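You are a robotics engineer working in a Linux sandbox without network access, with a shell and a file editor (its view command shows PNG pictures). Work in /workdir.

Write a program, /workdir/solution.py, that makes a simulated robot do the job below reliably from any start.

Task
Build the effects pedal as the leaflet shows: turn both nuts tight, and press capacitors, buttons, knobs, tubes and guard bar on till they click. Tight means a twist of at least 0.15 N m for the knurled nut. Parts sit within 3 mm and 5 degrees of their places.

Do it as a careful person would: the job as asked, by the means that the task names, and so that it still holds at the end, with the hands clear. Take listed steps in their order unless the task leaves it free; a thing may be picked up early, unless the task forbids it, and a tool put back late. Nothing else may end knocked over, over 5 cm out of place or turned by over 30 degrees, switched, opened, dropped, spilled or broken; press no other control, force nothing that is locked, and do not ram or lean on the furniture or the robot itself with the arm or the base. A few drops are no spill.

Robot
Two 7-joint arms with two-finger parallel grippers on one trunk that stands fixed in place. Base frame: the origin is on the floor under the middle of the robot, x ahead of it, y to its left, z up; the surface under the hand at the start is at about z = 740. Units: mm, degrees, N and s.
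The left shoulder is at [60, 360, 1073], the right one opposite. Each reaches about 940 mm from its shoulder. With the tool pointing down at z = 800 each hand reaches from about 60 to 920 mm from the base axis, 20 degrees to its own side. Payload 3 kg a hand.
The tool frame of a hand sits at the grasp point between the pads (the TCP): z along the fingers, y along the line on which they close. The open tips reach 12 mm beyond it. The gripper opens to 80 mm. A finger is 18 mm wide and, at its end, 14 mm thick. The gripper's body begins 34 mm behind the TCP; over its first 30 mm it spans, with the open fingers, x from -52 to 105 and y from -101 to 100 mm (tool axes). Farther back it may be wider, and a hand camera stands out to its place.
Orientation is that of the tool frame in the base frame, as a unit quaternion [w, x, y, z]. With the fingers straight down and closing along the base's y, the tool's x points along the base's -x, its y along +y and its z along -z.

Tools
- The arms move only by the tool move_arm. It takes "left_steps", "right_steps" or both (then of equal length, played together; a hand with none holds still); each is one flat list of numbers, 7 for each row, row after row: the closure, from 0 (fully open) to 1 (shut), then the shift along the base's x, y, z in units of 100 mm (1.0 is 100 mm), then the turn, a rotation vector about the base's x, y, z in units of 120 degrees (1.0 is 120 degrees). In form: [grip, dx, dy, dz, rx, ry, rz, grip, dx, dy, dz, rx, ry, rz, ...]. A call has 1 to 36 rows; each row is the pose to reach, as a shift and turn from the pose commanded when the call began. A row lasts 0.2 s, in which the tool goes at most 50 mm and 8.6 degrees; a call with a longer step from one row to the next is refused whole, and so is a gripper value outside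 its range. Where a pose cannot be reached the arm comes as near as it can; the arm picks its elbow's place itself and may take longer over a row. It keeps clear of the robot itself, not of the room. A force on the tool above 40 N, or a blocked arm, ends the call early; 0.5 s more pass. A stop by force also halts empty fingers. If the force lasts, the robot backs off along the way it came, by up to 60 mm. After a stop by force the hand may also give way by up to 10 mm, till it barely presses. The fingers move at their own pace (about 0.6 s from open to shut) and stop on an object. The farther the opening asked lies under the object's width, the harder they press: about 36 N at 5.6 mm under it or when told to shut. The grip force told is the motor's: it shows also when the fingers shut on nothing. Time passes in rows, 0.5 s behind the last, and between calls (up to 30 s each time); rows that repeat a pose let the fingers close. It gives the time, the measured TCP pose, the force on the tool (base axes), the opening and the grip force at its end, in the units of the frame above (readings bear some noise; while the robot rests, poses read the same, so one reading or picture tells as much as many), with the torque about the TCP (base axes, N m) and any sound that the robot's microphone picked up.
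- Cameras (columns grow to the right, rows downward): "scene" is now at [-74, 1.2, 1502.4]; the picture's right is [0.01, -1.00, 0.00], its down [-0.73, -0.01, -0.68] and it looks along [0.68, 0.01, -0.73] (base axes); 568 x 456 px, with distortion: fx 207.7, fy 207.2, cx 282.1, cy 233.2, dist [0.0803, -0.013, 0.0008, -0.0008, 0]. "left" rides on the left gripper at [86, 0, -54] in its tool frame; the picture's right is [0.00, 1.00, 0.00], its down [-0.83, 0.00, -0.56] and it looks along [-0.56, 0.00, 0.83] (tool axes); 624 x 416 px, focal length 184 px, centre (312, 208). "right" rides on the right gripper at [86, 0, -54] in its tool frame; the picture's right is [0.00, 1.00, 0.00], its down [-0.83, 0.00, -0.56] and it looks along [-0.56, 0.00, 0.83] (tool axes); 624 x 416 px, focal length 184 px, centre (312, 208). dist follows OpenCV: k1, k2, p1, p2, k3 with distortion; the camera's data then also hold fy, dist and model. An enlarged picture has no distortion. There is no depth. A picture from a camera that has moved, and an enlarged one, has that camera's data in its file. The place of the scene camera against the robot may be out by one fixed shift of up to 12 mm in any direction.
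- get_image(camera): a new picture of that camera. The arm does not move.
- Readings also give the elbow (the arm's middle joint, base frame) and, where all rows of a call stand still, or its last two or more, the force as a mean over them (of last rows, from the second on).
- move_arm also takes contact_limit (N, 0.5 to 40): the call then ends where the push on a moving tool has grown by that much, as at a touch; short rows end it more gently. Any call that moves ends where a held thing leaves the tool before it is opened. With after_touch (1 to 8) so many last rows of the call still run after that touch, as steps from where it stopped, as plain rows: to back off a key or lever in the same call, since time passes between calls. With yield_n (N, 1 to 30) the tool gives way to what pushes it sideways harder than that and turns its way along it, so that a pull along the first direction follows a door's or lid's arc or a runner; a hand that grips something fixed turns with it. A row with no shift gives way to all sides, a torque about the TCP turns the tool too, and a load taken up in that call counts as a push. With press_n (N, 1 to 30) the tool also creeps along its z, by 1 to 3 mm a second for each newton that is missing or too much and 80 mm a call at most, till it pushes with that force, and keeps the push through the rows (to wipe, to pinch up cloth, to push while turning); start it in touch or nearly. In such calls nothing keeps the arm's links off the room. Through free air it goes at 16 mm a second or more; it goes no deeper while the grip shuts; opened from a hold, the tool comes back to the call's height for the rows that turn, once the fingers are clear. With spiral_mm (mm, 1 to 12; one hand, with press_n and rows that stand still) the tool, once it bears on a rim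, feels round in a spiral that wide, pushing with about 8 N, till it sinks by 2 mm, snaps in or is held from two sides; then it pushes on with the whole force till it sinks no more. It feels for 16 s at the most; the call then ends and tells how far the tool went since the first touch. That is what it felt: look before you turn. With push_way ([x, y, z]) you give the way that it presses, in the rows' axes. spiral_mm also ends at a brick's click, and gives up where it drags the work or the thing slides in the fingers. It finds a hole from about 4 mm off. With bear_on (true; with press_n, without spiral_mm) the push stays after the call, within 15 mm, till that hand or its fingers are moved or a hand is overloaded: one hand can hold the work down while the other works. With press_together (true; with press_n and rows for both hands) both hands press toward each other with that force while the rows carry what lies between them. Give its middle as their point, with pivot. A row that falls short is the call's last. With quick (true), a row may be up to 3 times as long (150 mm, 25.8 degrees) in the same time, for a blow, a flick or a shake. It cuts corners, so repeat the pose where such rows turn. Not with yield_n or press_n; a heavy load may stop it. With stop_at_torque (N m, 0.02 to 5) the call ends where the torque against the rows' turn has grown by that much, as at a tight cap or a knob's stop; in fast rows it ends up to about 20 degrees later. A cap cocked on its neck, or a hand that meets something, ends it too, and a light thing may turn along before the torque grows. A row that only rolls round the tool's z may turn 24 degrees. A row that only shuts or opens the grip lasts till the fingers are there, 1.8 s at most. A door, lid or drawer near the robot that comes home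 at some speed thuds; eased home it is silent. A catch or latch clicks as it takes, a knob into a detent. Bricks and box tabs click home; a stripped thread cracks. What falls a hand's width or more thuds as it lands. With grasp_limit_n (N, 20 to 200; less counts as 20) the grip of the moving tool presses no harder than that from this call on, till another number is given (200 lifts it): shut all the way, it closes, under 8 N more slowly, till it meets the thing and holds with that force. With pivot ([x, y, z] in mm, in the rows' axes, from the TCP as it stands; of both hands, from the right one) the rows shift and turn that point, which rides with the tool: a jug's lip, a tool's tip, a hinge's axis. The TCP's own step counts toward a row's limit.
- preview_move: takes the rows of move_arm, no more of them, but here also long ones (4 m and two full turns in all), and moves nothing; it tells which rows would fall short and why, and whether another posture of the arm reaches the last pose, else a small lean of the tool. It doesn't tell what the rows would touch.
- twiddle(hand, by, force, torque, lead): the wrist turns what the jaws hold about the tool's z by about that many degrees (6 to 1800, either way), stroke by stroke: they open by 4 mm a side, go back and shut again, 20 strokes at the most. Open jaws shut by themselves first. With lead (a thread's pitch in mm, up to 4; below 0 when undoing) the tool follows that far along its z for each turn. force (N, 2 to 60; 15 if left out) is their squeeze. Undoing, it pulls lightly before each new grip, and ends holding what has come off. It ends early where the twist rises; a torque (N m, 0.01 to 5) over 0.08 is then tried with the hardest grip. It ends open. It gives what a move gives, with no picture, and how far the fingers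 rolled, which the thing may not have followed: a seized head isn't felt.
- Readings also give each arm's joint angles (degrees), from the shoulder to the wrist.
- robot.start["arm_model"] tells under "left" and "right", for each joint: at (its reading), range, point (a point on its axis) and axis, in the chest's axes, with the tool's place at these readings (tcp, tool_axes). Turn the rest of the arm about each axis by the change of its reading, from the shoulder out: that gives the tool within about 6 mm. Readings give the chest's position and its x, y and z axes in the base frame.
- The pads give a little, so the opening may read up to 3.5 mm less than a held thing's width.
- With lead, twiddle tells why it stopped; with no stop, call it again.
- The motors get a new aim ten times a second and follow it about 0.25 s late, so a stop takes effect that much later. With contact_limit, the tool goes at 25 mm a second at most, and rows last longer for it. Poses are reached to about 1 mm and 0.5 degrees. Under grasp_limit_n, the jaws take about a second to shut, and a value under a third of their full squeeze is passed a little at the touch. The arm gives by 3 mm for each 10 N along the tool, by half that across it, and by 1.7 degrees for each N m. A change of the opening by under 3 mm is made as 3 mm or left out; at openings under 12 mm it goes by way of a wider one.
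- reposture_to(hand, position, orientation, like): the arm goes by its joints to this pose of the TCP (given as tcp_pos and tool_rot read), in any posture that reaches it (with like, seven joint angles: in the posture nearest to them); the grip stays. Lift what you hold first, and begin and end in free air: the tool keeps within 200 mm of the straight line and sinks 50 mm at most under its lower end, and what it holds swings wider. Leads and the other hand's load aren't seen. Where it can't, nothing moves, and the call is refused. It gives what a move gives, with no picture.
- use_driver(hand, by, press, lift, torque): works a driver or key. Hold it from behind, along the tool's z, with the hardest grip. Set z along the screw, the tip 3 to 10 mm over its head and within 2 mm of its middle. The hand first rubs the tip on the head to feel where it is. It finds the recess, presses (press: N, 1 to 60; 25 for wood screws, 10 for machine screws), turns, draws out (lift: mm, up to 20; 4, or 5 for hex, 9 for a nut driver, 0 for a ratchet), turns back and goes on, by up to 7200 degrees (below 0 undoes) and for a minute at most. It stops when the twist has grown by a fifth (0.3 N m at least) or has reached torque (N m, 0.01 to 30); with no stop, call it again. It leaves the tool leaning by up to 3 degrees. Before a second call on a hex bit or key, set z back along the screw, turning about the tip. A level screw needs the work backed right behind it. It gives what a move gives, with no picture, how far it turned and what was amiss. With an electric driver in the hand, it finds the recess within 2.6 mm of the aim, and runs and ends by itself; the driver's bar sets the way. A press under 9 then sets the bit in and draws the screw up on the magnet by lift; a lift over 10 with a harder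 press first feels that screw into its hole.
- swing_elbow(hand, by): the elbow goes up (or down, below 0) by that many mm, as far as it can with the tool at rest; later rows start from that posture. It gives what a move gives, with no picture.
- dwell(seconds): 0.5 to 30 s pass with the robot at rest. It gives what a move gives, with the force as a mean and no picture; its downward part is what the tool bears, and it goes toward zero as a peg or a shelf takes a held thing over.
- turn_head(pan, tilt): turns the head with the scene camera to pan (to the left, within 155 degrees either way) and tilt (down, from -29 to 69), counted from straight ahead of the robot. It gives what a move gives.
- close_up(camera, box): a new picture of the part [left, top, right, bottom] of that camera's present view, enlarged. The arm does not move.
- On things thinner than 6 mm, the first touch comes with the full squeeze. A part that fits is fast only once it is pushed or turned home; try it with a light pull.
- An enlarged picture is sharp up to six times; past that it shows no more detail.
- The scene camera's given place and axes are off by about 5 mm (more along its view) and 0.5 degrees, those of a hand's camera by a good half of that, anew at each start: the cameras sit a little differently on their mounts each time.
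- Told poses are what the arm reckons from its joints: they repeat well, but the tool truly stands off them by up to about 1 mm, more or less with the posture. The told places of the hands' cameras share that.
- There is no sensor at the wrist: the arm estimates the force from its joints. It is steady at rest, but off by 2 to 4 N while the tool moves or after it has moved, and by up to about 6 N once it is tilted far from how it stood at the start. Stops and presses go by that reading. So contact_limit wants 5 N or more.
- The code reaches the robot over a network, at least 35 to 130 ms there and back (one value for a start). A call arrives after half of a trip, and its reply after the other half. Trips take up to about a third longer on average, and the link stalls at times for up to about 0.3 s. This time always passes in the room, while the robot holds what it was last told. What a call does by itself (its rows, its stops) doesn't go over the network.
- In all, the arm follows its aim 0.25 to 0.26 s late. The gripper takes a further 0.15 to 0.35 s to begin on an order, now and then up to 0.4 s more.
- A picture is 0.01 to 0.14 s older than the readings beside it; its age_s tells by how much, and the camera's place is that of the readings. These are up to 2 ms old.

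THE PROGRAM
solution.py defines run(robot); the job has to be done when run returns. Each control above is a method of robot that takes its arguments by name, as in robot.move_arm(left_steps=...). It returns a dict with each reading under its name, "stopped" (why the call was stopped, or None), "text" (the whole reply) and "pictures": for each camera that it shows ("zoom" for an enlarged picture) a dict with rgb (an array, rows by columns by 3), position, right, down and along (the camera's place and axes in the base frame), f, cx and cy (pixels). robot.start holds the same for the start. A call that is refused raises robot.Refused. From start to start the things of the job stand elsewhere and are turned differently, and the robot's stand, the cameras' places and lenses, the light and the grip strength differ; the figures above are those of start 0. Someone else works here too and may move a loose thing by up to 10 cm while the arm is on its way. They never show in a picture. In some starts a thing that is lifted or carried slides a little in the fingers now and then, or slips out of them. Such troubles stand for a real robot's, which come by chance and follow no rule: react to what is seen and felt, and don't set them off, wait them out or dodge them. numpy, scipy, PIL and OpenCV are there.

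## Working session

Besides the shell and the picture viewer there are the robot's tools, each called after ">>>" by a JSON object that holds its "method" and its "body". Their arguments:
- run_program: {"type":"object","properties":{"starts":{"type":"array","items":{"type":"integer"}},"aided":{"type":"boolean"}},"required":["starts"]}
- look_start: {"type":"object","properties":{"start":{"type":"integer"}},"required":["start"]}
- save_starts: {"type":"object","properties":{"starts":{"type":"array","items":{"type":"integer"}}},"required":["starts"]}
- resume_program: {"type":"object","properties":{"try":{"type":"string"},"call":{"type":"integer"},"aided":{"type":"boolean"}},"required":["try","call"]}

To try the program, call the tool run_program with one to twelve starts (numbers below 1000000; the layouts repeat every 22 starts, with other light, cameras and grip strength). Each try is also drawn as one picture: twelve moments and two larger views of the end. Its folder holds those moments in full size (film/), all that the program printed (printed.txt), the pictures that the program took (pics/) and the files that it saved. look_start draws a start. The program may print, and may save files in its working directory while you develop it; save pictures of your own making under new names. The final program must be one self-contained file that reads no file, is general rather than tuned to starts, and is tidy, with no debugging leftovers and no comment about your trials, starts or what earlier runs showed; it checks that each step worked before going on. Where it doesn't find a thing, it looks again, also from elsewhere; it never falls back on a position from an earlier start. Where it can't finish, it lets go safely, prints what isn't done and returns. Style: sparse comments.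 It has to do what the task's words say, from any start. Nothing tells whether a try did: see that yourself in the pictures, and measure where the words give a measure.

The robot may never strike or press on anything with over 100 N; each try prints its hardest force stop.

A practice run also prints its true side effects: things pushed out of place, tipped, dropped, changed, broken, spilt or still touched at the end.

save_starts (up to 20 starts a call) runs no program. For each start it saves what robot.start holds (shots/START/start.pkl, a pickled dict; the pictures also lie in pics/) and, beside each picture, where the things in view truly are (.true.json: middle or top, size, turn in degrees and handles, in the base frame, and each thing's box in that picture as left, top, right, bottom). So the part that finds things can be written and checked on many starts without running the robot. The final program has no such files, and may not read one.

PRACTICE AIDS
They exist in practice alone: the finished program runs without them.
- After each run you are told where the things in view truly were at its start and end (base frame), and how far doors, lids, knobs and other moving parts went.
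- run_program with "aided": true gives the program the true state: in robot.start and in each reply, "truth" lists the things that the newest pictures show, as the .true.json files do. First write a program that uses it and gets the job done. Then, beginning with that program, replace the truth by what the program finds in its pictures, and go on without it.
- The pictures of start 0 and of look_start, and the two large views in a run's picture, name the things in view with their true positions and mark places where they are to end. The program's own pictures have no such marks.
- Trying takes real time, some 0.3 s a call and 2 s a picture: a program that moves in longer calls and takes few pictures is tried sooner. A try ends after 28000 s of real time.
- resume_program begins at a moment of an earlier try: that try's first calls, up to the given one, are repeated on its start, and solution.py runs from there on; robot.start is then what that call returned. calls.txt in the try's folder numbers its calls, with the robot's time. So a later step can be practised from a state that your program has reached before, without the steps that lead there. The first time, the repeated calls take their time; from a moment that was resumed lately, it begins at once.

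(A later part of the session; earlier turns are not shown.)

```bash
cd /workdir && ls && wc -l src/*.py && cat src/70_job.py
```

```text
build.py
dev
ed.py
lg.py
mont.py
pics
runs
shots
sl.sh
solution.py
src
src_bak_012
src_bak_018
src_bak_019
start0
tr.py
truth.py
    31 src/05_dev.py
   167 src/10_geometry.py
   262 src/20_edges.py
   235 src/30_arms.py
   197 src/35_parts.py
   379 src/40_sight.py
   328 src/50_plans.py
   131 src/60_moves.py
   263 src/65_watch.py
   501 src/70_job.py
  2494 total


# ---------------------------------------------------------------- handling parts


class Handler(Watcher):
    """Picks parts up, passes them from hand to hand and puts them down."""

    def lower(self, arm, goal, way):
        """Goes gently along a way to the goal; gives how far short of it a touch stopped the hand."""
        arm.move(goal, step=3, contact_limit=7)
        return float((goal.p - arm.pose.p) @ way)

    def take(self, arm, thing, grasp):
        opening = arm.opening
        width = arm.grip(0)
        if not grasp.least < width < grasp.width + 3:
            if width < 3:
                self.bench.mistakes.append((thing.kind, thing.pose.p))
            arm.grip(opening)
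            raise Lost(f"the fingers shut at {width:.0f} mm on the {thing.kind.name}")
        arm.load, arm.grasp = thing, grasp
        arm.in_hand = aligned(thing.kind, arm.pose.inv @ thing.pose, grasp.hold.inv)
        arm.in_hand.p[1] -= (arm.in_hand @ grasp.hold.p)[1]

    def let_go(self, arm, gap):
        thing, arm.load = arm.load, None
        thing.pose = arm.pose @ arm.in_hand
        self.bench.things.append(thing)
        arm.grip(arm.grasp.width + (4 if arm.grasp.in_holes else gap))

    def pick(self, thing, reach):
        arm, up = reach.arm, reach.grasp.way_out(reach.tool)
        arm.opening = reach.opening
        self.go(arm, reach.tool.shifted(HOVER * up))
        before, shown = thing.pose, self.landmark(thing)
        hidden_share = self.bench.screened(shown.points, arm.pose @ EYE, [thing, shown])
        there = hidden_share > 0.3 or self.update(thing, [arm.look(shown.points, 10)], 6)
        if not there or norm(before.gap(thing.pose)[:3]) > 7 or norm(before.gap(thing.pose)[3:]) > 12:
            if thing.setbacks < 2:
                raise Trouble(f"the {thing.kind.name} seems to have moved")
            thing.pose = before
        tool = thing.pose @ before.inv @ reach.tool
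        clear = min(HOVER - 5, thing.bounds[1][2] - (tool @ finger_points(0))[:, 2].min() + 4)
        arm.move(tool.shifted(HOVER * up), step=10)
        arm.approach(tool.shifted((10 if reach.grasp.in_holes else clear) * up), -up)
        short = self.lower(arm, tool, -up)
        log('pick', thing.kind.name, arm.name, 'short', short, arm.pose.gap(tool))  #DEV
        if short > 3:
            arm.failures.append(reach.tool)
            raise Lost(f"the fingers met something beside the {thing.kind.name}")
        self.take(arm, thing, reach.grasp)
        self.bench.things.remove(thing)
        arm.origin, up = arm.pose @ arm.in_hand, up if shown is thing else Z
        arm.move(arm.pose.shifted(10 * up), step=5)
        arm.move(tool.shifted(HOVER * up), step=12)

    def put_down(self, arm, pose):
        thing = arm.load
        self.go(arm, pose.shifted(HOVER * Z) @ arm.in_hand.inv)
        self.sight_load(arm)
        tool = pose @ arm.in_hand.inv
        arm.approach(tool.shifted(12 * Z))
        self.lower(arm, tool.shifted(-0.8 * Z), -Z)
        self.let_go(arm, 8)
        if arm.grasp.tipped is not None and pose is not arm.origin:
            thing.pose = at_rest(thing.kind, thing.pose, self.bench)
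        thing.inspected = False
        arm.move(arm.pose.shifted(HOVER * arm.grasp.way_out(arm.pose)), step=12)

    def set_aside(self, arm, onward=None):
        """Puts the load down on a free spot, or else back where it came from."""
        spot = putting(self.bench, arm, arm.grasp, arm.load, onward)
        if not spot and not arm.origin:
            raise Trouble(f"there is no place for the {arm.load.kind.name}")
        if not spot and arm.load.kind is BAR:
            arm.origin = min(alike(BAR, arm.origin), key=lambda pose: arm.strain(pose @ arm.in_hand.inv))
        self.put_down(arm, spot.pose if spot else arm.origin)

    def carry(self, thing, onward=None, bench=None):
        """Moves a part to a better place, if there is a way to; tells whether there was."""
        reach = fetching(self.bench, self.arms, thing)
        spot = reach and putting(bench or self.bench, reach.arm, reach.grasp, thing, None if upset(thing) else onward)
        log('CARRY', thing.kind.name, reach and (reach.arm.name, round(float(reach.cost), 1), reach.opening, round(angle(reach.tool.axis, -Z))), 'to', spot and spot.pose.p)  #DEV
        if spot:
            self.pick(thing, reach)
            self.put_down(reach.arm, spot.pose)
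            thing.carried = True
        return bool(spot)

    def hand_over(self, giver, grasp):
        """The giver holds the part out aslant, beside the pedal, and the other hand takes it by its top."""
        taker, thing = self.rig.other(giver), giver.load
        y = self.base.pose.p[1]
        centre = vec(590, y - 150 * np.sign(y), self.bench.level + 140)
        yaw = 0 if thing.kind is BAR else 90 * giver.side
        wanted = Pose(centre, turn(X, 45 * giver.side) @ downward(yaw)) @ grasp.hold.inv
        self.go(giver, min((wanted @ Pose(R=turn(Z, a)) @ giver.grasp.hold for a in (0, 180)), key=lambda t: t.axis[2]))
        self.sight_load(giver)
        thing.pose = aligned(thing.kind, giver.pose @ giver.in_hand, wanted)
        out, depth = thing.pose.axis, 18 if thing.kind is BAR else thing.kind.half
        taker.opening = grasp.width + 14
        self.travel(taker, (thing.pose @ grasp.hold).shifted((depth + 72) * out))
        try:
            taker.move((thing.pose @ grasp.hold).shifted((depth + 22) * out), step=15)
            picture = taker.look(thing.points, 8)
            fit = Fit(thing.kind.untoned, thing.pose, [picture], (1.5, 1.5, 1.5, 1, 1, 1), (3, 2, 1.2, 0.8, 0.5))
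            log('handover', picture.id, fit.quality, fit.seen, thing.pose.gap(fit.pose), true_of(thing.kind.name, fit.pose.p))  #DEV
            if fit.quality > 0.35:
                thing.pose = aligned(thing.kind, fit.pose, thing.pose)
            tool = thing.pose @ grasp.hold
            taker.approach(tool.shifted((depth + 3) * out), -out)
            self.lower(taker, tool, -out)
            taker.move(tool)
            self.take(taker, thing, grasp)
        except Trouble:
            taker.move(taker.pose.shifted(70 * out), step=15)
            raise
        giver.load = None
        taker.origin = next((stood(stand) for stand in self.bench.of(STAND) if thing.kind is BAR), None)
        giver.grip(giver.grasp.width + 14)
        giver.move(giver.pose.shifted(-70 * giver.pose.axis), step=20)
        self.park(giver)
        return taker

    def free_hands(self):
        """Lifts the hands clear, and puts down what they hold."""
        for arm in self.arms:
            if room(self.bench, arm.pose, arm.width) < 10:
                way = arm.grasp.way_out(arm.pose) if arm.grasp else rise(arm.pose)
                arm.move(arm.pose.shifted(HOVER * way), step=10)
        for arm in self.arms:
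            if arm.load:
                self.set_aside(arm)


# ---------------------------------------------------------------- fitting parts

TORQUE = 0.3
PRESS = 35
RUN_DOWN = 2050


class Fitter(Handler):
    """Takes a held part into its seat and makes it fast."""

    def planner(self, thing):
        seats = [self.place(seat) for seat in self.seats if seat.kind is thing.kind and not seat.thing]
        return Planner(self.bench, self.arms, thing, seats)

    @property
    def clicked(self):
        return "snap" in self.rig.heard or "click" in self.rig.heard

    def peek(self, arm, tool, target):
        """A pose near the tool's from which the camera looks down past the load onto the target."""
        back = -unit(tool.R[:, 0] * vec(1, 1, 0))
        P, options = target + grid((-30, 0, 30), (-30, 0, 30), [0]), []
        for shift, height in grid((0, 30, 60, 90, 120, 150), (30, 60, 90, 130)):
            pose = tool.shifted(shift * back + height * Z)
            eye = pose @ EYE
            load = pose @ arm.in_hand
            cost = (arm.strain(pose) + angle(eye - target, Z) / 10 + norm(pose.p - tool.p) / 50
                    + 10 * hidden(load.inv @ P, load.inv @ eye, arm.load.kind.solids, -3).mean()
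                    + 10 * np.mean((P - eye) @ back < -0.15 * (eye[2] - target[2])))
            options.append((cost + 20 * ramp(self.leeway(arm, pose), 12, 4), pose))
        return min(options, key=lambda option: option[0])[1]

    def line_up(self, arm):
        """Brings the load just over a seat; gives that seat and how the part is turned in it."""
        kind = arm.load.kind
        reach = self.planner(arm.load).seating(arm, arm.grasp)
        if not reach:
            raise Trouble(f"the {arm.name} hand can't bring the {kind.name} to its place")
        seat = min((s for s in self.seats if s.kind is kind and not s.thing), key=lambda s: norm(self.place(s).p - reach.pose.p))
        attitude = self.place(seat).inv @ reach.pose

        def over():
            return (self.place(seat) @ attitude).shifted((seat.entry + 12) * Z) @ arm.in_hand.inv

        self.go(arm, self.peek(arm, over(), self.place(seat).p))
        pictures = [self.look_at_pedal(arm)]
        if not self.sight_pedal(pictures):
            raise Lost("the pedal is not where it was")
        self.sight_load(arm)
        self.travel(arm, over())
        self.sight_load(arm)
        if kind is not COVER:
            pictures.append(self.look_at_pedal(arm))
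            if not self.sight_pedal(pictures, 0):
                raise Lost("the pedal is not where it was")
        host = self.member(seat.host)
        fit = self.sight_member(host, pictures, (0.5, 0.5, 0.05, 0.02, 0.02, 0.3))
        if fit.quality > 0.5:
            host.pose = fit.pose
        return seat, attitude

    def enter(self, arm, seat, tool):
        """Lowers the load into its seat. Where it lands on a rim, lifts it and tries the likeliest place that is left."""
        places, height = level_shifts(4, 0.2), seat.entry + 1.5
        off = ((places + seat.bias * unit(tool.R[:, 0] * vec(1, 1, 0))) ** 2).sum(1)
        odds = np.exp(-off / (2 * 0.75 ** 2)) + 0.04 * np.exp(-off / (2 * 1.8 ** 2))
        catch = ramp(np.linalg.norm(places[:, None] - places, axis=2), seat.catch, 0.45 * seat.catch)
        for _ in range(round(16 / seat.catch)):
            aim = tool.shifted(places[(catch @ odds).argmax()])
            arm.approach(aim.shifted(height * Z))
            self.rig.heard = ""
            self.lower(arm, aim.shifted(-3 * Z), -Z)
            miss = arm.pose.p - tool.p
            log('lower', seat.kind.name, miss, self.clicked, 'aim', (aim.p - tool.p)[:2])  #DEV
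            if self.clicked or miss[2] < seat.play:
                return miss[2] > -2.7 or self.clicked
            odds *= 1 - 0.9 * catch[np.linalg.norm((places - miss)[:, :2], axis=1).argmin()]
            height = min(miss[2], seat.entry) + 1.5
            arm.move(arm.pose.shifted(4 * Z), step=4)
        return False

    def press(self, arm, bottom):
        """Pushes straight down in steps, then rocks a little, till it clicks or the hand is down at the bottom."""
        start = aim = arm.pose.p
        sways = [0 * X] * 3 + [2 * way for way in (X, -X, Y, -Y)]
        for _ in range(24):
            if self.clicked or not sways or arm.pose.p[2] < bottom:
                break
            lacking = PRESS - arm.force[2]
            step = 0.8 * (start + sways[0] - arm.pose.p)
            step[2] = -np.clip(0.7 * lacking, -3, 3)
            if lacking < 3:
                sways.pop(0)
            reply = arm.play([arm.pose.shifted(step)] * 2)
            aim = arm.pose.p if reply["stopped"] else aim + step
            log('pressed', arm.force, arm.pose.p - start, 'aim', aim - start, self.clicked)  #DEV
        if aim is not start:
            arm.move(arm.pose.shifted(arm.pose.p - aim), step=6)

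    def insert(self, arm, seat, tool):
        """Takes the load into its seat, and presses it home if it is to click; tells whether it went in."""
        if not self.enter(arm, seat, tool):
            return False
        if seat.snaps:
            self.press(arm, tool.p[2] - 3)
        return self.clicked or arm.pose.p[2] > tool.p[2] - 4

    def seat_load(self, arm):
        """Brings the load into a seat and lets go of it; gives that seat."""
        thing = arm.load
        for _ in range(2):
            seat, attitude = self.line_up(arm)
            try:
                inserted = self.insert(arm, seat, self.place(seat) @ attitude @ arm.in_hand.inv)
            except Lost as slip:
                thing.pose = (self.place(seat) @ attitude).shifted(0.6 * seat.entry * Z)
                self.bench.things.append(thing)
                raise Trouble(str(slip)) from slip
            if inserted:
                self.let_go(arm, 10 if thing.kind is NUT else 4.4)
                thing.pose, thing.fixed, seat.thing = self.place(seat) @ attitude, True, thing
                return seat
            log('RETRY')  #DEV
            arm.move(arm.pose.shifted((seat.entry + 10) * Z), step=6)
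        raise Trouble(f"the {thing.kind.name} does not go into its place")

    def run_down(self, arm, p):
        """Spins the nut under the hand most of the way down its thread, with a light grip."""
        opening, left = arm.opening, RUN_DOWN
        while left > 30:
            arm.roll(p + 1.8 * Z, 130)
            arm.grip(0, squeeze=20)
            stroke = -arm.roll(p + 1.1 * Z, max(-130, 130 - left))
            log('nut stroke', stroke, arm.width, arm.pose.p - p, arm.force)  #DEV
            arm.grip(opening)
            left -= max(stroke, 60)

    def tighten(self, arm, p):
        """Turns the nut under the hand till the twist reaches the torque; tells whether it did."""
        for _ in range(6):
            arm.move(Pose((*arm.pose.p[:2], p[2] + 1.5), arm.pose.R), step=3)
            reply = self.rig.call("twiddle", hand=arm.name, by=480, lead=1, torque=TORQUE)
            log('nut above', (arm.pose.p - p), arm.width)  #DEV
            arm.opening = arm.width
            if "torque asked" in reply["text"]:
                return True
        return False

    def press_home(self, arm, tool):
        """Presses a part that stands in its seat with the shut fingertips; tells whether it clicked."""
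        self.rig.heard = ""
        self.lower(arm, tool.shifted(-5 * Z), -Z)
        self.press(arm, tool.p[2] - 5)
        log('PRESS HOME', arm.pose.p - tool.p, self.clicked)  #DEV
        return self.clicked

    def shown_at(self, thing, arm, sides):
        """The pose in which pictures show a part that has just been let go, or None if it is not about its seat."""
        pictures = [self.look_at_pedal(arm)]
        for aside in (0, *sides):
            if aside:
                side = bearing(pictures[0].camera.p - thing.pose.p) + aside
                pictures.append(self.view(self.outline, 190, 4, [side], self.pedal))
            if self.sight_pedal(pictures):
                fit = self.sight_member(thing, pictures, (0.7, 0.7, 4, 2, 2, 2))
                if fit.quality > 0.45:
                    return fit.pose
        return None

    def check(self, arm, seat, fast):
        """Lifts the hand off a part, and judges it by its looks and by whether it felt fast."""
        thing = seat.thing
        arm.move(arm.pose.shifted((HOVER + 20) * arm.grasp.way_out(arm.pose)), step=12)
        DEV['tag'] = 'done'  #DEV
        clicked = seat.snaps and fast
        shown = self.shown_at(thing, arm, () if clicked else (70, -70))
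        off = shown and thing.pose.gap(shown)
        there = shown and norm(off[:3]) < 2.5 and norm(off[3:]) < 3
        seat.done = clicked or there and (fast or seat.snaps and seat.tries > 0 and off[2] < 1)
        seat.tries += 1
        log('DONE' if seat.done else 'NOT DONE', thing.kind.name, true_of(thing.kind.name, thing.pose.p), 't', DEV['t'])  #DEV
        if seat.done and not seat.snaps and thing.kind is not NUT:
            thing.pose = shown
        started = shown and norm(off[:2]) < 2.5 and norm(off[3:]) < 6 and (seat.snaps and seat.tries < 2 or thing.kind is NUT)
        if not seat.done and not started:
            thing.pose, thing.fixed, seat.thing, seat.tries = shown or thing.pose, False, None, 0
            raise Trouble(f"the {thing.kind.name} does not sit in its place")

    def mount(self, arm):
        seat = self.seat_load(arm)
        fast = self.clicked or not seat.snaps
        if seat.kind is NUT:
            p = vec(*arm.pose.p[:2], (seat.thing.pose @ arm.grasp.hold).p[2])
            self.run_down(arm, p)
            fast = self.tighten(arm, p)
        self.check(arm, seat, fast)

    def finish(self, seat):
        """Goes back to a part that is in its seat but not yet fast."""
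        thing = seat.thing
        grasps = seating_grasps(NUT)[:1] if seat.kind is NUT else pressing_grasps(seat.kind)
        reach = best_reach(self.bench, [(arm, grasp, grasp.cost) for arm in self.arms for grasp in grasps],
                           alike(seat.kind, thing.pose), own=thing)
        if not reach:
            raise Trouble(f"no hand gets at the {seat.kind.name}")
        arm, hold = reach.arm, thing.pose.inv @ reach.tool
        arm.grasp, arm.opening = reach.grasp, reach.opening
        self.go(arm, reach.tool.shifted(HOVER * Z))
        if not self.sight_pedal([self.look_at_pedal(arm)]):
            raise Lost("the pedal is not where it was")
        tool = thing.pose @ hold
        arm.approach(tool.shifted((seat.entry + 3) * Z))
        if seat.kind is NUT:
            fast = self.lower(arm, tool.shifted(1.5 * Z), -Z) < 3 and self.tighten(arm, tool.p)
        else:
            fast = self.press_home(arm, tool)
        self.check(arm, seat, fast)


# ---------------------------------------------------------------- the job


class Job(Fitter):
    """Works through the leaflet, and gets over what comes between."""

    def __init__(self, robot):
        super().__init__(robot)
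        self.current, self.misses = None, Counter()

    def loose(self, kind):
        return [thing for thing in self.bench.of(kind) if not thing.fixed]

    def on_pedal(self, thing):
        return bool((abs(self.base.pose.inv @ thing.pose.p)[:2] < BASE.deck.hi[:2]).all())

    def advance(self, kind):
        """Takes one part of a kind a stage further, if one is left: to its seat, or to where it can be taken for it."""
        seats = [seat for seat in self.seats if seat.kind is kind and not seat.done]
        started = next((seat for seat in seats if seat.thing), None)
        if started:
            self.finish(started)
        elif seats:
            self.bring(kind)
        return bool(seats)

    def bring(self, kind):
        if not self.loose(kind):
            self.misses[kind] += 1
            raise (Lost if self.misses[kind] < 3 else Stuck)(f"no {kind.name} is to be found")
        thing = self.current = min(self.loose(kind), key=lambda t: t.setbacks - t.score - t.inspected / 2 - 3 * self.on_pedal(t))
        planner = self.planner(thing)
        if not thing.inspected:
            self.inspect(thing)
        reach = planner.pick(thing.pose)
        log('PLAN', kind.name, thing.pose.p, reach and (reach.arm.name, round(float(reach.cost), 1), reach.opening), 't', DEV['t'])  #DEV
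        awkward = not reach or reach.cost > AWKWARD and not thing.carried and kind is not BAR
        if awkward and self.carry(thing, planner.pick):
            return
        if not reach:
            return self.make_room(thing)
        arm, lying = reach.arm, planner.lying(thing.pose)
        self.pick(thing, reach)
        if lying:
            arm = self.hand_over(arm, planner.taking(self.rig.other(arm))[0])
        if planner.seating(arm, arm.grasp):
            self.mount(arm)
        else:
            self.set_aside(arm, planner.pick)

    def make_room(self, thing):
        """Moves away a neighbour that keeps the hands from a part."""
        def gap(other):
            return other.distance(thing.points).min()

        def in_the_way(others):
            return fetching(self.bench.with_things(t for t in self.bench.things if t not in others), self.arms, thing)

        near = sorted((t for t in self.bench.things if t is not thing and not t.fixed and gap(t) < 100), key=gap)
        if near and in_the_way(near):
            other = self.current = next((t for t in near if in_the_way([t])), near[0])
            self.inspect(other)
            if self.carry(other):
                return
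        raise Trouble(f"there is no way to take the {thing.kind.name}")

    def grown(self, thing):
        """The bench with the pedal as it will be when it is the part's turn, and a little nearer to the part."""
        things = [t for t in self.bench.things if t not in self.pedal and (t.fixed or t.kind.round or t.kind is BAR)]
        hosts = {BASE: self.base.pose.shifted(4 * unit((thing.pose.p - self.base.pose.p) * vec(1, 1, 0)))}
        things.append(Thing(BASE, hosts[BASE]))
        for seat in self.seats[:max(k for k, s in enumerate(self.seats) if s.kind is thing.kind)]:
            hosts[seat.kind] = hosts[seat.host] @ seat.place
            things.append(Thing(seat.kind, hosts[seat.kind]))
        return self.bench.with_things(things)

    def endangered(self, thing):
        """Whether a small part lies so close to the pedal that the hands couldn't get at it later."""
        if not thing.kind.round or thing.fixed or self.base.distance(thing.points).min() > 100:
            return False
        reach = fetching(self.grown(thing), self.arms, thing)
        return not reach or reach.cost > 12

    def clear_around(self):
        """Moves away one endangered part; tells whether there was one."""
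        for thing in [t for t in self.bench.things if not t.cleared and t.setbacks < 2]:
            thing.cleared = not self.endangered(thing)
            if not thing.cleared:
                log('CLEAR', thing.kind.name, thing.pose.p)  #DEV
                self.current = thing
                self.inspect(thing)
                grown = self.grown(thing)
                self.carry(thing, bench=grown.with_things({*grown.things, *self.bench.things}))
                thing.cleared = True
                return True
        return False

    def persist(self, step, kind, tries):
        """Repeats a step while it finds work. After a trouble frees the hands, and looks round if things have moved."""
        stale = None
        for _ in range(tries):
            self.current = None
            try:
                self.free_hands()
                if stale:
                    self.survey(stale)
                    stale = None
                if not step():
                    return True
            except Trouble as trouble:
                log('TROUBLE', trouble)  #DEV
                DEV['troubles'] = DEV.get('troubles', 0) + 1  #DEV
                if DEV['troubles'] > 9 and step != self.withdraw: raise Stuck('too many troubles')  #DEV
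                if isinstance(trouble, Lost):
                    stale = self.current.kind if self.current else stale or kind
                if self.current:
                    self.current.setbacks, self.current.inspected = self.current.setbacks + 1, False
            except (AttributeError, TypeError, ValueError, IndexError, KeyError, NameError, StopIteration, cv2.error):  #DEV
                log('BUG', __import__('traceback').format_exc())  #DEV
        return False

    def work(self):
        if not self.persist(self.set_up, None, 3):
            raise Stuck("the pedal's base is not to be found")
        dump_bench(self)  #DEV
        for kind, count in Counter(seat.kind for seat in self.seats).items():
            if kind in (BOARD, COVER):
                self.persist(self.clear_around, kind, 10)
            if not self.persist(lambda: self.advance(kind), kind, 6 + 7 * count):
                raise Stuck(f"the {kind.name} could not be fitted")

    def withdraw(self):
        for arm in self.arms:
            self.park(arm)


def run(robot):
    job = Job(robot)
    DEV['job'] = job  #DEV
    try:
        job.work()
    except Stuck as reason:
        print("Stopped:", reason)
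    job.persist(job.withdraw, None, 3)
    missing = [seat.kind.name for seat in job.seats if not seat.done]
    print("Not done: " + ", ".join(missing) if missing else "The pedal is built.")
```

```bash
cd /workdir && cat src/05_dev.py src/10_geometry.py src/30_arms.py
```

```text
import time, pickle, numpy as np
DEV = dict(log=None, n=0, pics=[], tag='', t0=time.time(), truth=None, t=0)
def log(*a):
    if DEV['log'] is None: DEV['log'] = open('log.txt', 'w') if DEV.get('live') else __import__('sys').stdout
    with np.printoptions(precision=1, suppress=True, linewidth=200):
        print(*[round(float(x), 2) if isinstance(x, (float, np.floating)) else x for x in a], file=DEV['log'], flush=True)
def note_call(tool, args, r):
    DEV['n'] += 1
    if r.get('truth'): DEV['truth'] = r['truth']
    DEV['t'] = r.get('t', DEV['t'])
    if tool == 'close_up': return
    h = args.get('hand') or ('left' if 'left_steps' in args else 'right')
    extra = [l[:170] for l in r['text'].split('\n') if not l.startswith(('left_', 'right_', 'chest', 'head', 't:', 'stops so far')) and 'joints allow' not in l]
    opt = {k: v for k, v in args.items() if not k.endswith('steps') and k not in ('hand', 'position', 'orientation', 'like')}
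    log(f"  .{DEV['n']} {tool[:4]} {h[0]}", r.get(h + '_tcp_pos'), 'F', r.get(h + '_contact_force'), 'w', r.get(h + '_width'), 'j', [int(v) for v in r.get(h + '_joint angles', [])], opt or '', *extra)
def note_picture(p, arm):
    p.id = len(DEV['pics'])
    DEV['pics'].append(dict(n=DEV['n'], tag=DEV['tag'], hand=arm.name, tool=(p.tool.p, p.tool.R), cam=(p.mount.pose.p, p.mount.pose.R), cast=p.mount.cast,
        arms=[((a.pose.p, a.pose.R), a.width) for a in arm.rig.arms], truth=DEV['truth'],
        loads=[a.load and (a.load.kind.name, a.in_hand.p.copy(), a.in_hand.R.copy()) for a in arm.rig.arms],
        things=[(t.kind.name, t.pose.p, t.pose.R, t.fixed) for t in DEV['job'].bench.things if t.kind.edges], level=DEV['job'].bench.level))
    DEV['tag'] = ''
    pickle.dump(DEV['pics'], open('index.pkl', 'wb'))
def true_of(name, near):
    ts = [t for t in DEV['truth'] or [] if name.split()[-1] in t['name'] and (name.split()[0] in t['name'])]
    if not ts: return ''
    t = min(ts, key=lambda t: np.linalg.norm(np.array(t['centre']) - near))
    return f"TRUE d {(np.array(t['centre']) - near).round(1)} tilt {t['tilt']} yaw {t['yaw']}"
def dump_bench(job):
    b = job.bench
    pickle.dump(dict(middle=b.middle, mat=(b.mat.p, b.mat.R), half=b.half, bare=np.packbits(b.bare), things=[(t.kind.name, t.pose.p, t.pose.R, t.kind.solids[0].__dict__ if t.kind.name == 'holder' else None) for t in b.things]), open('bench.pkl', 'wb'))
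from collections import Counter
from copy import copy
from functools import cache, cached_property

import cv2
import numpy as np
from scipy.spatial.transform import Rotation

X, Y, Z = np.eye(3)


def vec(*v):
    return np.array(v, float)


def norm(v):
    return float(np.linalg.norm(v))


def unit(v):
    return v / (np.linalg.norm(v, axis=-1, keepdims=True) + 1e-12)


def grid(*axes):
    return np.stack(np.meshgrid(*axes, indexing="ij"), -1).reshape(-1, len(axes)).astype(float)


def ramp(v, lo, hi):
    return np.clip((v - lo) / (hi - lo), 0, 1)


def spin(rotvec):
    return cv2.Rodrigues(np.radians(np.asarray(rotvec, float)))[0]


def turn(axis, degrees):
    return spin(unit(axis) * degrees)


def rotvec(R):
    return Rotation.from_matrix(R).as_rotvec(degrees=True)


def angle(a, b):
    return float(np.degrees(np.arccos(np.clip(unit(a) @ unit(b), -1, 1))))


def swing(a, b):
    """The smallest rotation that takes direction a to direction b."""
    axis = np.cross(a, b)
    if norm(axis) < 1e-9:
        axis = np.cross(a, X if abs(a[0]) < 0.9 * norm(a) else Y)
    return turn(axis, angle(a, b))


def heading(degrees):
    return vec(np.cos(np.radians(degrees)), np.sin(np.radians(degrees)), 0)


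def bearing(v):
    return float(np.degrees(np.arctan2(v[1], v[0])))


def wrap(degrees, period=360):
    return (degrees + period / 2) % period - period / 2


class Pose:
    def __init__(self, p=(0, 0, 0), R=None):
        self.p = np.array(p, float)
        self.R = np.eye(3) if R is None else np.array(R, float)

    def __matmul__(self, other):
        if isinstance(other, Pose):
            return Pose(self.p + self.R @ other.p, self.R @ other.R)
        return np.asarray(other, float) @ self.R.T + self.p

    @property
    def inv(self):
        return Pose(-self.R.T @ self.p, self.R.T)

    @property
    def axis(self):
        return self.R[:, 2]

    def shifted(self, d):
        return Pose(self.p + d, self.R)

    def nudged(self, d):
        return Pose(self.p + d[:3], spin(d[3:6]) @ self.R)

    def toward(self, other, share):
        return self.nudged(share * self.gap(other))

    def gap(self, other):
        return np.r_[other.p - self.p, rotvec(other.R @ self.R.T)]


class Box:
    def __init__(self, x, y, z):
        self.lo, self.hi = np.sort(np.array([x, y, z], float)).T

    @cached_property
    def points(self):
        P = grid(*(np.linspace(a, b, int((b - a) / 12) + 2) for a, b in zip(self.lo, self.hi)))
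        return P[self.distance(P) > -0.01]

    def span(self, eye, rays, inset):
        rays = np.where(abs(rays) < 1e-9, 1e-9, rays)
        a, b = (self.lo + inset - eye) / rays, (self.hi - inset - eye) / rays
        return np.minimum(a, b).max(-1), np.maximum(a, b).min(-1)

    def distance(self, P):
        d = np.maximum(self.lo - P, P - self.hi)
        return np.linalg.norm(np.maximum(d, 0), axis=-1) + np.minimum(d.max(-1), 0)


class Post:
    """An upright cylinder."""

    def __init__(self, r, z, at=(0, 0)):
        self.r, self.z, self.at = r, z, np.array(at, float)

    @cached_property
    def points(self):
        levels = np.linspace(*self.z, int((self.z[1] - self.z[0]) / 12) + 2)
        return vec(*[vec(*self.at, z) + self.r * heading(a) for z in levels for a in range(0, 360, 45)])

    def span(self, eye, rays, inset):
        e, d = eye[:2] - self.at, rays[..., :2]
        a, b = (d * d).sum(-1) + 1e-12, d @ e
        disc = b * b - a * (e @ e - (self.r - inset) ** 2)
        root = np.sqrt(np.maximum(disc, 0))
        dz = np.where(abs(rays[..., 2]) < 1e-9, 1e-9, rays[..., 2])
        lo, hi = (self.z[0] + inset - eye[2]) / dz, (self.z[1] - inset - eye[2]) / dz
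        near = np.maximum((-b - root) / a, np.minimum(lo, hi))
        far = np.minimum((-b + root) / a, np.maximum(lo, hi))
        return near, np.where(disc > 0, far, -np.inf)

    def distance(self, P):
        radial = np.linalg.norm(P[..., :2] - self.at, axis=-1) - self.r
        axial = np.maximum(self.z[0] - P[..., 2], P[..., 2] - self.z[1])
        outside = np.hypot(np.maximum(radial, 0), np.maximum(axial, 0))
        return outside + np.minimum(np.maximum(radial, axial), 0)


class Placed:
    def __init__(self, solid, pose):
        self.solid, self.pose = solid, pose

    @property
    def points(self):
        return self.pose @ self.solid.points

    def span(self, eye, rays, inset):
        return self.solid.span(self.pose.inv @ eye, rays @ self.pose.R, inset)

    def distance(self, P):
        return self.solid.distance(self.pose.inv @ P)


def hidden(P, eye, solids, inset):
    out = np.zeros(P.shape[:-1], bool)
    for solid in solids:
        near, far = solid.span(eye, P - eye, inset)
        out |= (near < far) & (near < 1) & (far > 0)
    return out


# ---------------------------------------------------------------- the arms

DOWN = np.diag([-1.0, 1.0, -1.0])
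TIP, PAD, FINGER = 12.1, 8.75, 14.1
EYE = vec(85.7, 0, -53.8)


class Trouble(Exception):
    """Something went otherwise than planned."""


class Lost(Trouble):
    """Things are no longer where they were seen."""


class Stuck(Exception):
    """The job can't be finished."""


def downward(yaw):
    return turn(Z, yaw) @ DOWN


def hand_solids(width):
    steps = ((0, FINGER, -6.4, TIP), (8, 20, -15, -6.4), (9, 26, -34, -15))
    fingers = [Box((-PAD, PAD), (s * (width / 2 + a), s * (width / 2 + b)), (lo, hi))
               for s in (-1, 1) for a, b, lo, hi in steps]
    return fingers + [Box((-12, 12), (-101, 101), (-50, -34)), Box((-20, 20), (-101, 101), (-110, -50))]


def wrist_solids():
    return [Box((-52, 0), (-18, 18), (-90, -42)), Box((70, 106), (-13, 13), (-88, -44)), Post(48, (-135, -110)),
            Post(88, (-260, -135))]


@cache
def finger_points(width):
    levels = ((TIP, 4.5, 0, FINGER), (10.8, 7.4, 0, FINGER), (7.5, PAD, 0, FINGER), (3, PAD, 0, FINGER),
              (-2, PAD, 0, FINGER), (-7, PAD, 0, 15), (-14, 10, 12, 20), (-22, 11, 10, 26), (-29, 11, 10, 26))
    return vec(*[(u * x, s * (width / 2 + y), z) for z, x, a, b in levels for s in (-1, 1)
                 for u in (-1, -0.35, 0.35, 1) for y in np.linspace(a, b, 4)])


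def body_points():
    levels = ((11, -34, 88), (14, -46, 100), (16, -56, 101), (18, -66, 101), (20, -78, 101), (22, -89, 101), (23, -100, 101))
    P = [(s * x, y, z) for x, z, end in levels for s in (-1, 1) for y in np.linspace(-end, end, 19)]
    P += [(0, y, -34) for y in np.linspace(-88, 88, 19)] + [(0, s * end, z) for _, z, end in levels for s in (-1, 1)]
    P += list(grid((-28, -40, -52), (-18, -6, 6, 18), (-42, -58, -74, -90)))
    P += [(x, y, z) for x, z in ((88, -44), (79, -51), (70, -58), (97, -58), (84, -66), (106, -72), (60, -72), (48, -77), (36, -82))
          for y in (-13, 0, 13)]
    P += [r * heading(a) + z * Z for r, z in ((48, -110), (88, -135), (60, -200)) for a in range(0, 360, 15)]
    return vec(*P)


BODY = body_points()


class Arm:
    def __init__(self, rig, name):
        self.rig, self.robot, self.name = rig, rig.robot, name
        self.side = 1 if name == "left" else -1
        start = self.robot.start
        chest = Pose(start["chest position"], np.array(start["chest axes"]).T)
        self.shoulder = chest @ start["arm_model"][name]["point"][0]
        self.lens = start["pictures"][name]
        axes = Rotation.from_matrix(vec(*(self.lens[key] for key in ("right", "down", "along"))).T)
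        self.mount = Mount(self.pose.inv @ Pose(self.lens["position"], axes.as_matrix()))
        self.opening, self.squeeze, self.parked = 80.0, 200, False
        self.load = self.grasp = self.in_hand = self.origin = None
        self.failures = []

    def reading(self, key):
        return self.rig.state[f"{self.name}_{key}"]

    @property
    def pose(self):
        w, x, y, z = self.reading("tool_rot")
        return Pose(self.reading("tcp_pos"), Rotation.from_quat([x, y, z, w]).as_matrix())

    @property
    def width(self):
        return float(self.reading("width"))

    @property
    def force(self):
        return np.array(self.reading("contact_force"), float)

    @property
    def wound(self):
        """How far the last joint is from the middle of its range, counted like a yaw."""
        return self.side * (self.reading("joint angles")[6] + 45)

    def azimuth(self, p):
        return bearing(p - self.shoulder)

    def wrist(self, pose):
        """The tool's lean, its yaw, and how far that yaw is from the middle of the last joint's range."""
        tilt, azimuth = swing(-Z, pose.axis), self.azimuth(pose.p - 207 * pose.axis)
        lean, bias = rotvec(tilt), 0.2 * self.wound
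        middle = azimuth - 45 * self.side - 0.9 * lean @ heading(azimuth)
        off = wrap(bearing(-(tilt.T @ pose.R)[:, 0]) - middle - bias) + bias
        return lean, middle + off, off

    def slack(self, pose):
        """How much further the arm could stretch, in mm."""
        d = pose.p - 207 * pose.axis - self.shoulder
        along = d @ pose.axis
        return 719 - np.hypot(along, norm(d - along * pose.axis) - 88)

    def strain(self, pose):
        """How awkward the pose is for the arm; infinite if it is out of reach."""
        if pose.axis[2] > -0.5 or not 4 < (slack := self.slack(pose)) < 500:
            return np.inf
        twist, across = abs(self.wrist(pose)[2]), -self.side * pose.p[1]
        if twist > 142 or across > 320:
            return np.inf
        return float(3 * ramp(slack, 35, 0) + 3 * ramp(slack, 450, 500) + twist / 150 + 3 * ramp(twist, 110, 142)
                     + 6 * ramp(across, 60, 320) + 3 * (1 + pose.axis[2]))

    def dread(self, pose):
        """A cost for each time that the arm has failed at much the same pose."""
        return 5 * sum(norm(gap[:3]) < 15 and norm(gap[3:]) < 14 for gap in map(pose.gap, self.failures))

    def between(self, a, b, shares):
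        (lean0, yaw0, _), (lean1, yaw1, _) = self.wrist(a), self.wrist(b)
        return [Pose(a.p + s * (b.p - a.p), spin(lean0 + s * (lean1 - lean0)) @ downward(yaw0 + s * (yaw1 - yaw0)))
                for s in shares]

    def leg(self, a, b, step):
        (lean0, yaw0, _), (lean1, yaw1, _) = self.wrist(a), self.wrist(b)
        n = max(norm(b.p - a.p) / step, (norm(lean1 - lean0) + 1.1 * abs(yaw1 - yaw0)) / 8)
        pace = np.ones(int(np.ceil(n + 1e-6)))
        if n > 2 and step > 10:
            pace = np.r_[0.5, pace[1:], 0.5]
        return self.between(a, b, np.cumsum(pace) / pace.sum())

    def rows(self, poses):
        start = self.pose
        return [float(v) for pose in poses for v in (1 - self.opening / 80, *(start.gap(pose) / np.repeat([100, 120], 3)))]

    def play(self, poses, **options):
        self.parked = False
        reply = self.rig.call("move_arm", **{self.name + "_steps": self.rows(poses)}, **options)
        for arm in self.rig.arms:
            if arm.load and (arm.width < 0.7 * arm.grasp.least or arm is self and "left the tool" in reply["text"]):
                name, arm.load = arm.load.kind.name, None
                raise Lost(f"the {name} slipped out of the {arm.name} hand")
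        return reply

    def path(self, goals, step):
        stops = [self.pose, *goals]
        return [pose for a, b in zip(stops, goals) for pose in self.leg(a, b, step)]

    def move(self, *goals, step=45, **options):
        """Goes through the goals; tells whether it got to the last one unstopped."""
        path = self.path(goals, step)
        while path:
            n = 1
            while n < min(35, len(path)) and norm(self.pose.gap(path[n])[3:]) < 160:
                n += 1
            rows, path = path[:n], path[n:]
            reply = self.play(rows + rows[-1:], **options)
            miss = self.pose.gap(rows[-1])
            if reply["stopped"] or norm(miss[:3]) > 4 or norm(miss[3:]) > 1.5:
                return False
        return True

    def approach(self, goal, way=-Z, stages=(5, 2, 0)):
        """Nears a goal along one way in stages, each of which works off what the joints' friction has left."""
        for short in stages:
            self.move(goal.shifted(-short * way), step=20)

    @property
    def twisted(self):
        return abs(self.reading("joint angles")[2]) > 70

    def untwist(self):
        """Brings the elbow back up over the line from the shoulder to the hand."""
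        like = [-self.side * self.azimuth(self.pose.p), 5, 0, 130, 0, 50, 0]
        try:
            self.rig.call("reposture_to", hand=self.name, position=list(self.reading("tcp_pos")),
                          orientation=list(self.reading("tool_rot")), like=like)
        except Trouble as refusal:
            log('refused', refusal)  #DEV
            self.rig.call("swing_elbow", hand=self.name, by=150)

    def roll(self, p, off):
        """Turns the tool, upright at a point, to a place in the last joint's range; gives how far it turned."""
        _, yaw, before = self.wrist(self.pose)
        self.move(Pose(p, downward(yaw - before + off)))
        return self.wrist(self.pose)[2] - before

    def grip(self, opening, squeeze=200):
        self.opening = float(np.clip(opening, 0, 80))
        options = {"grasp_limit_n": squeeze} if squeeze != self.squeeze else {}
        self.squeeze = squeeze
        self.play([self.pose] * 3, **options)
        return self.width

    def look(self, points, margin=0.0):
        """An enlarged picture that takes in the points."""
        height, width = self.lens["rgb"].shape[:2]
        v = (self.pose @ self.mount.pose).inv @ np.reshape(points, (-1, 3))
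        depth = np.maximum(v[:, 2:], 30)
        uv = vec(self.lens["cx"], self.lens["cy"]) + self.lens["f"] * v[:, :2] / depth
        pad = self.lens["f"] * margin / depth * np.linalg.norm(v, axis=1, keepdims=True) / depth
        lo, hi, full = (uv - pad).min(0), (uv + pad).max(0), vec(width, height)
        size = full * np.clip(((hi - lo) / full).max(), 1 / 6, 1)
        corner = np.clip((lo + hi - size) / 2, 0, full - size)
        reply = self.rig.call("close_up", camera=self.name, box=[int(round(v)) for v in (*corner, *(corner + size))])
        blinds = [(arm.pose, hand_solids(arm.width)) for arm in self.rig.arms]
        picture = Picture(reply["pictures"]["zoom"], self.mount, self.pose, blinds)
        note_picture(picture, self)  #DEV
        return picture


class Rig:
    def __init__(self, robot):
        self.robot, self.state, self.heard = robot, dict(robot.start), ""
        self.arms = self.left, self.right = Arm(self, "left"), Arm(self, "right")

    def other(self, arm):
        return self.right if arm is self.left else self.left

    def call(self, tool, **arguments):
        try:
            reply = getattr(self.robot, tool)(**arguments)
        except self.robot.Refused as refusal:
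            raise Trouble(f"{tool} was refused: {refusal}") from refusal
        self.state.update(reply)
        self.heard += reply["text"]
        note_call(tool, arguments, reply)  #DEV
        return reply
```

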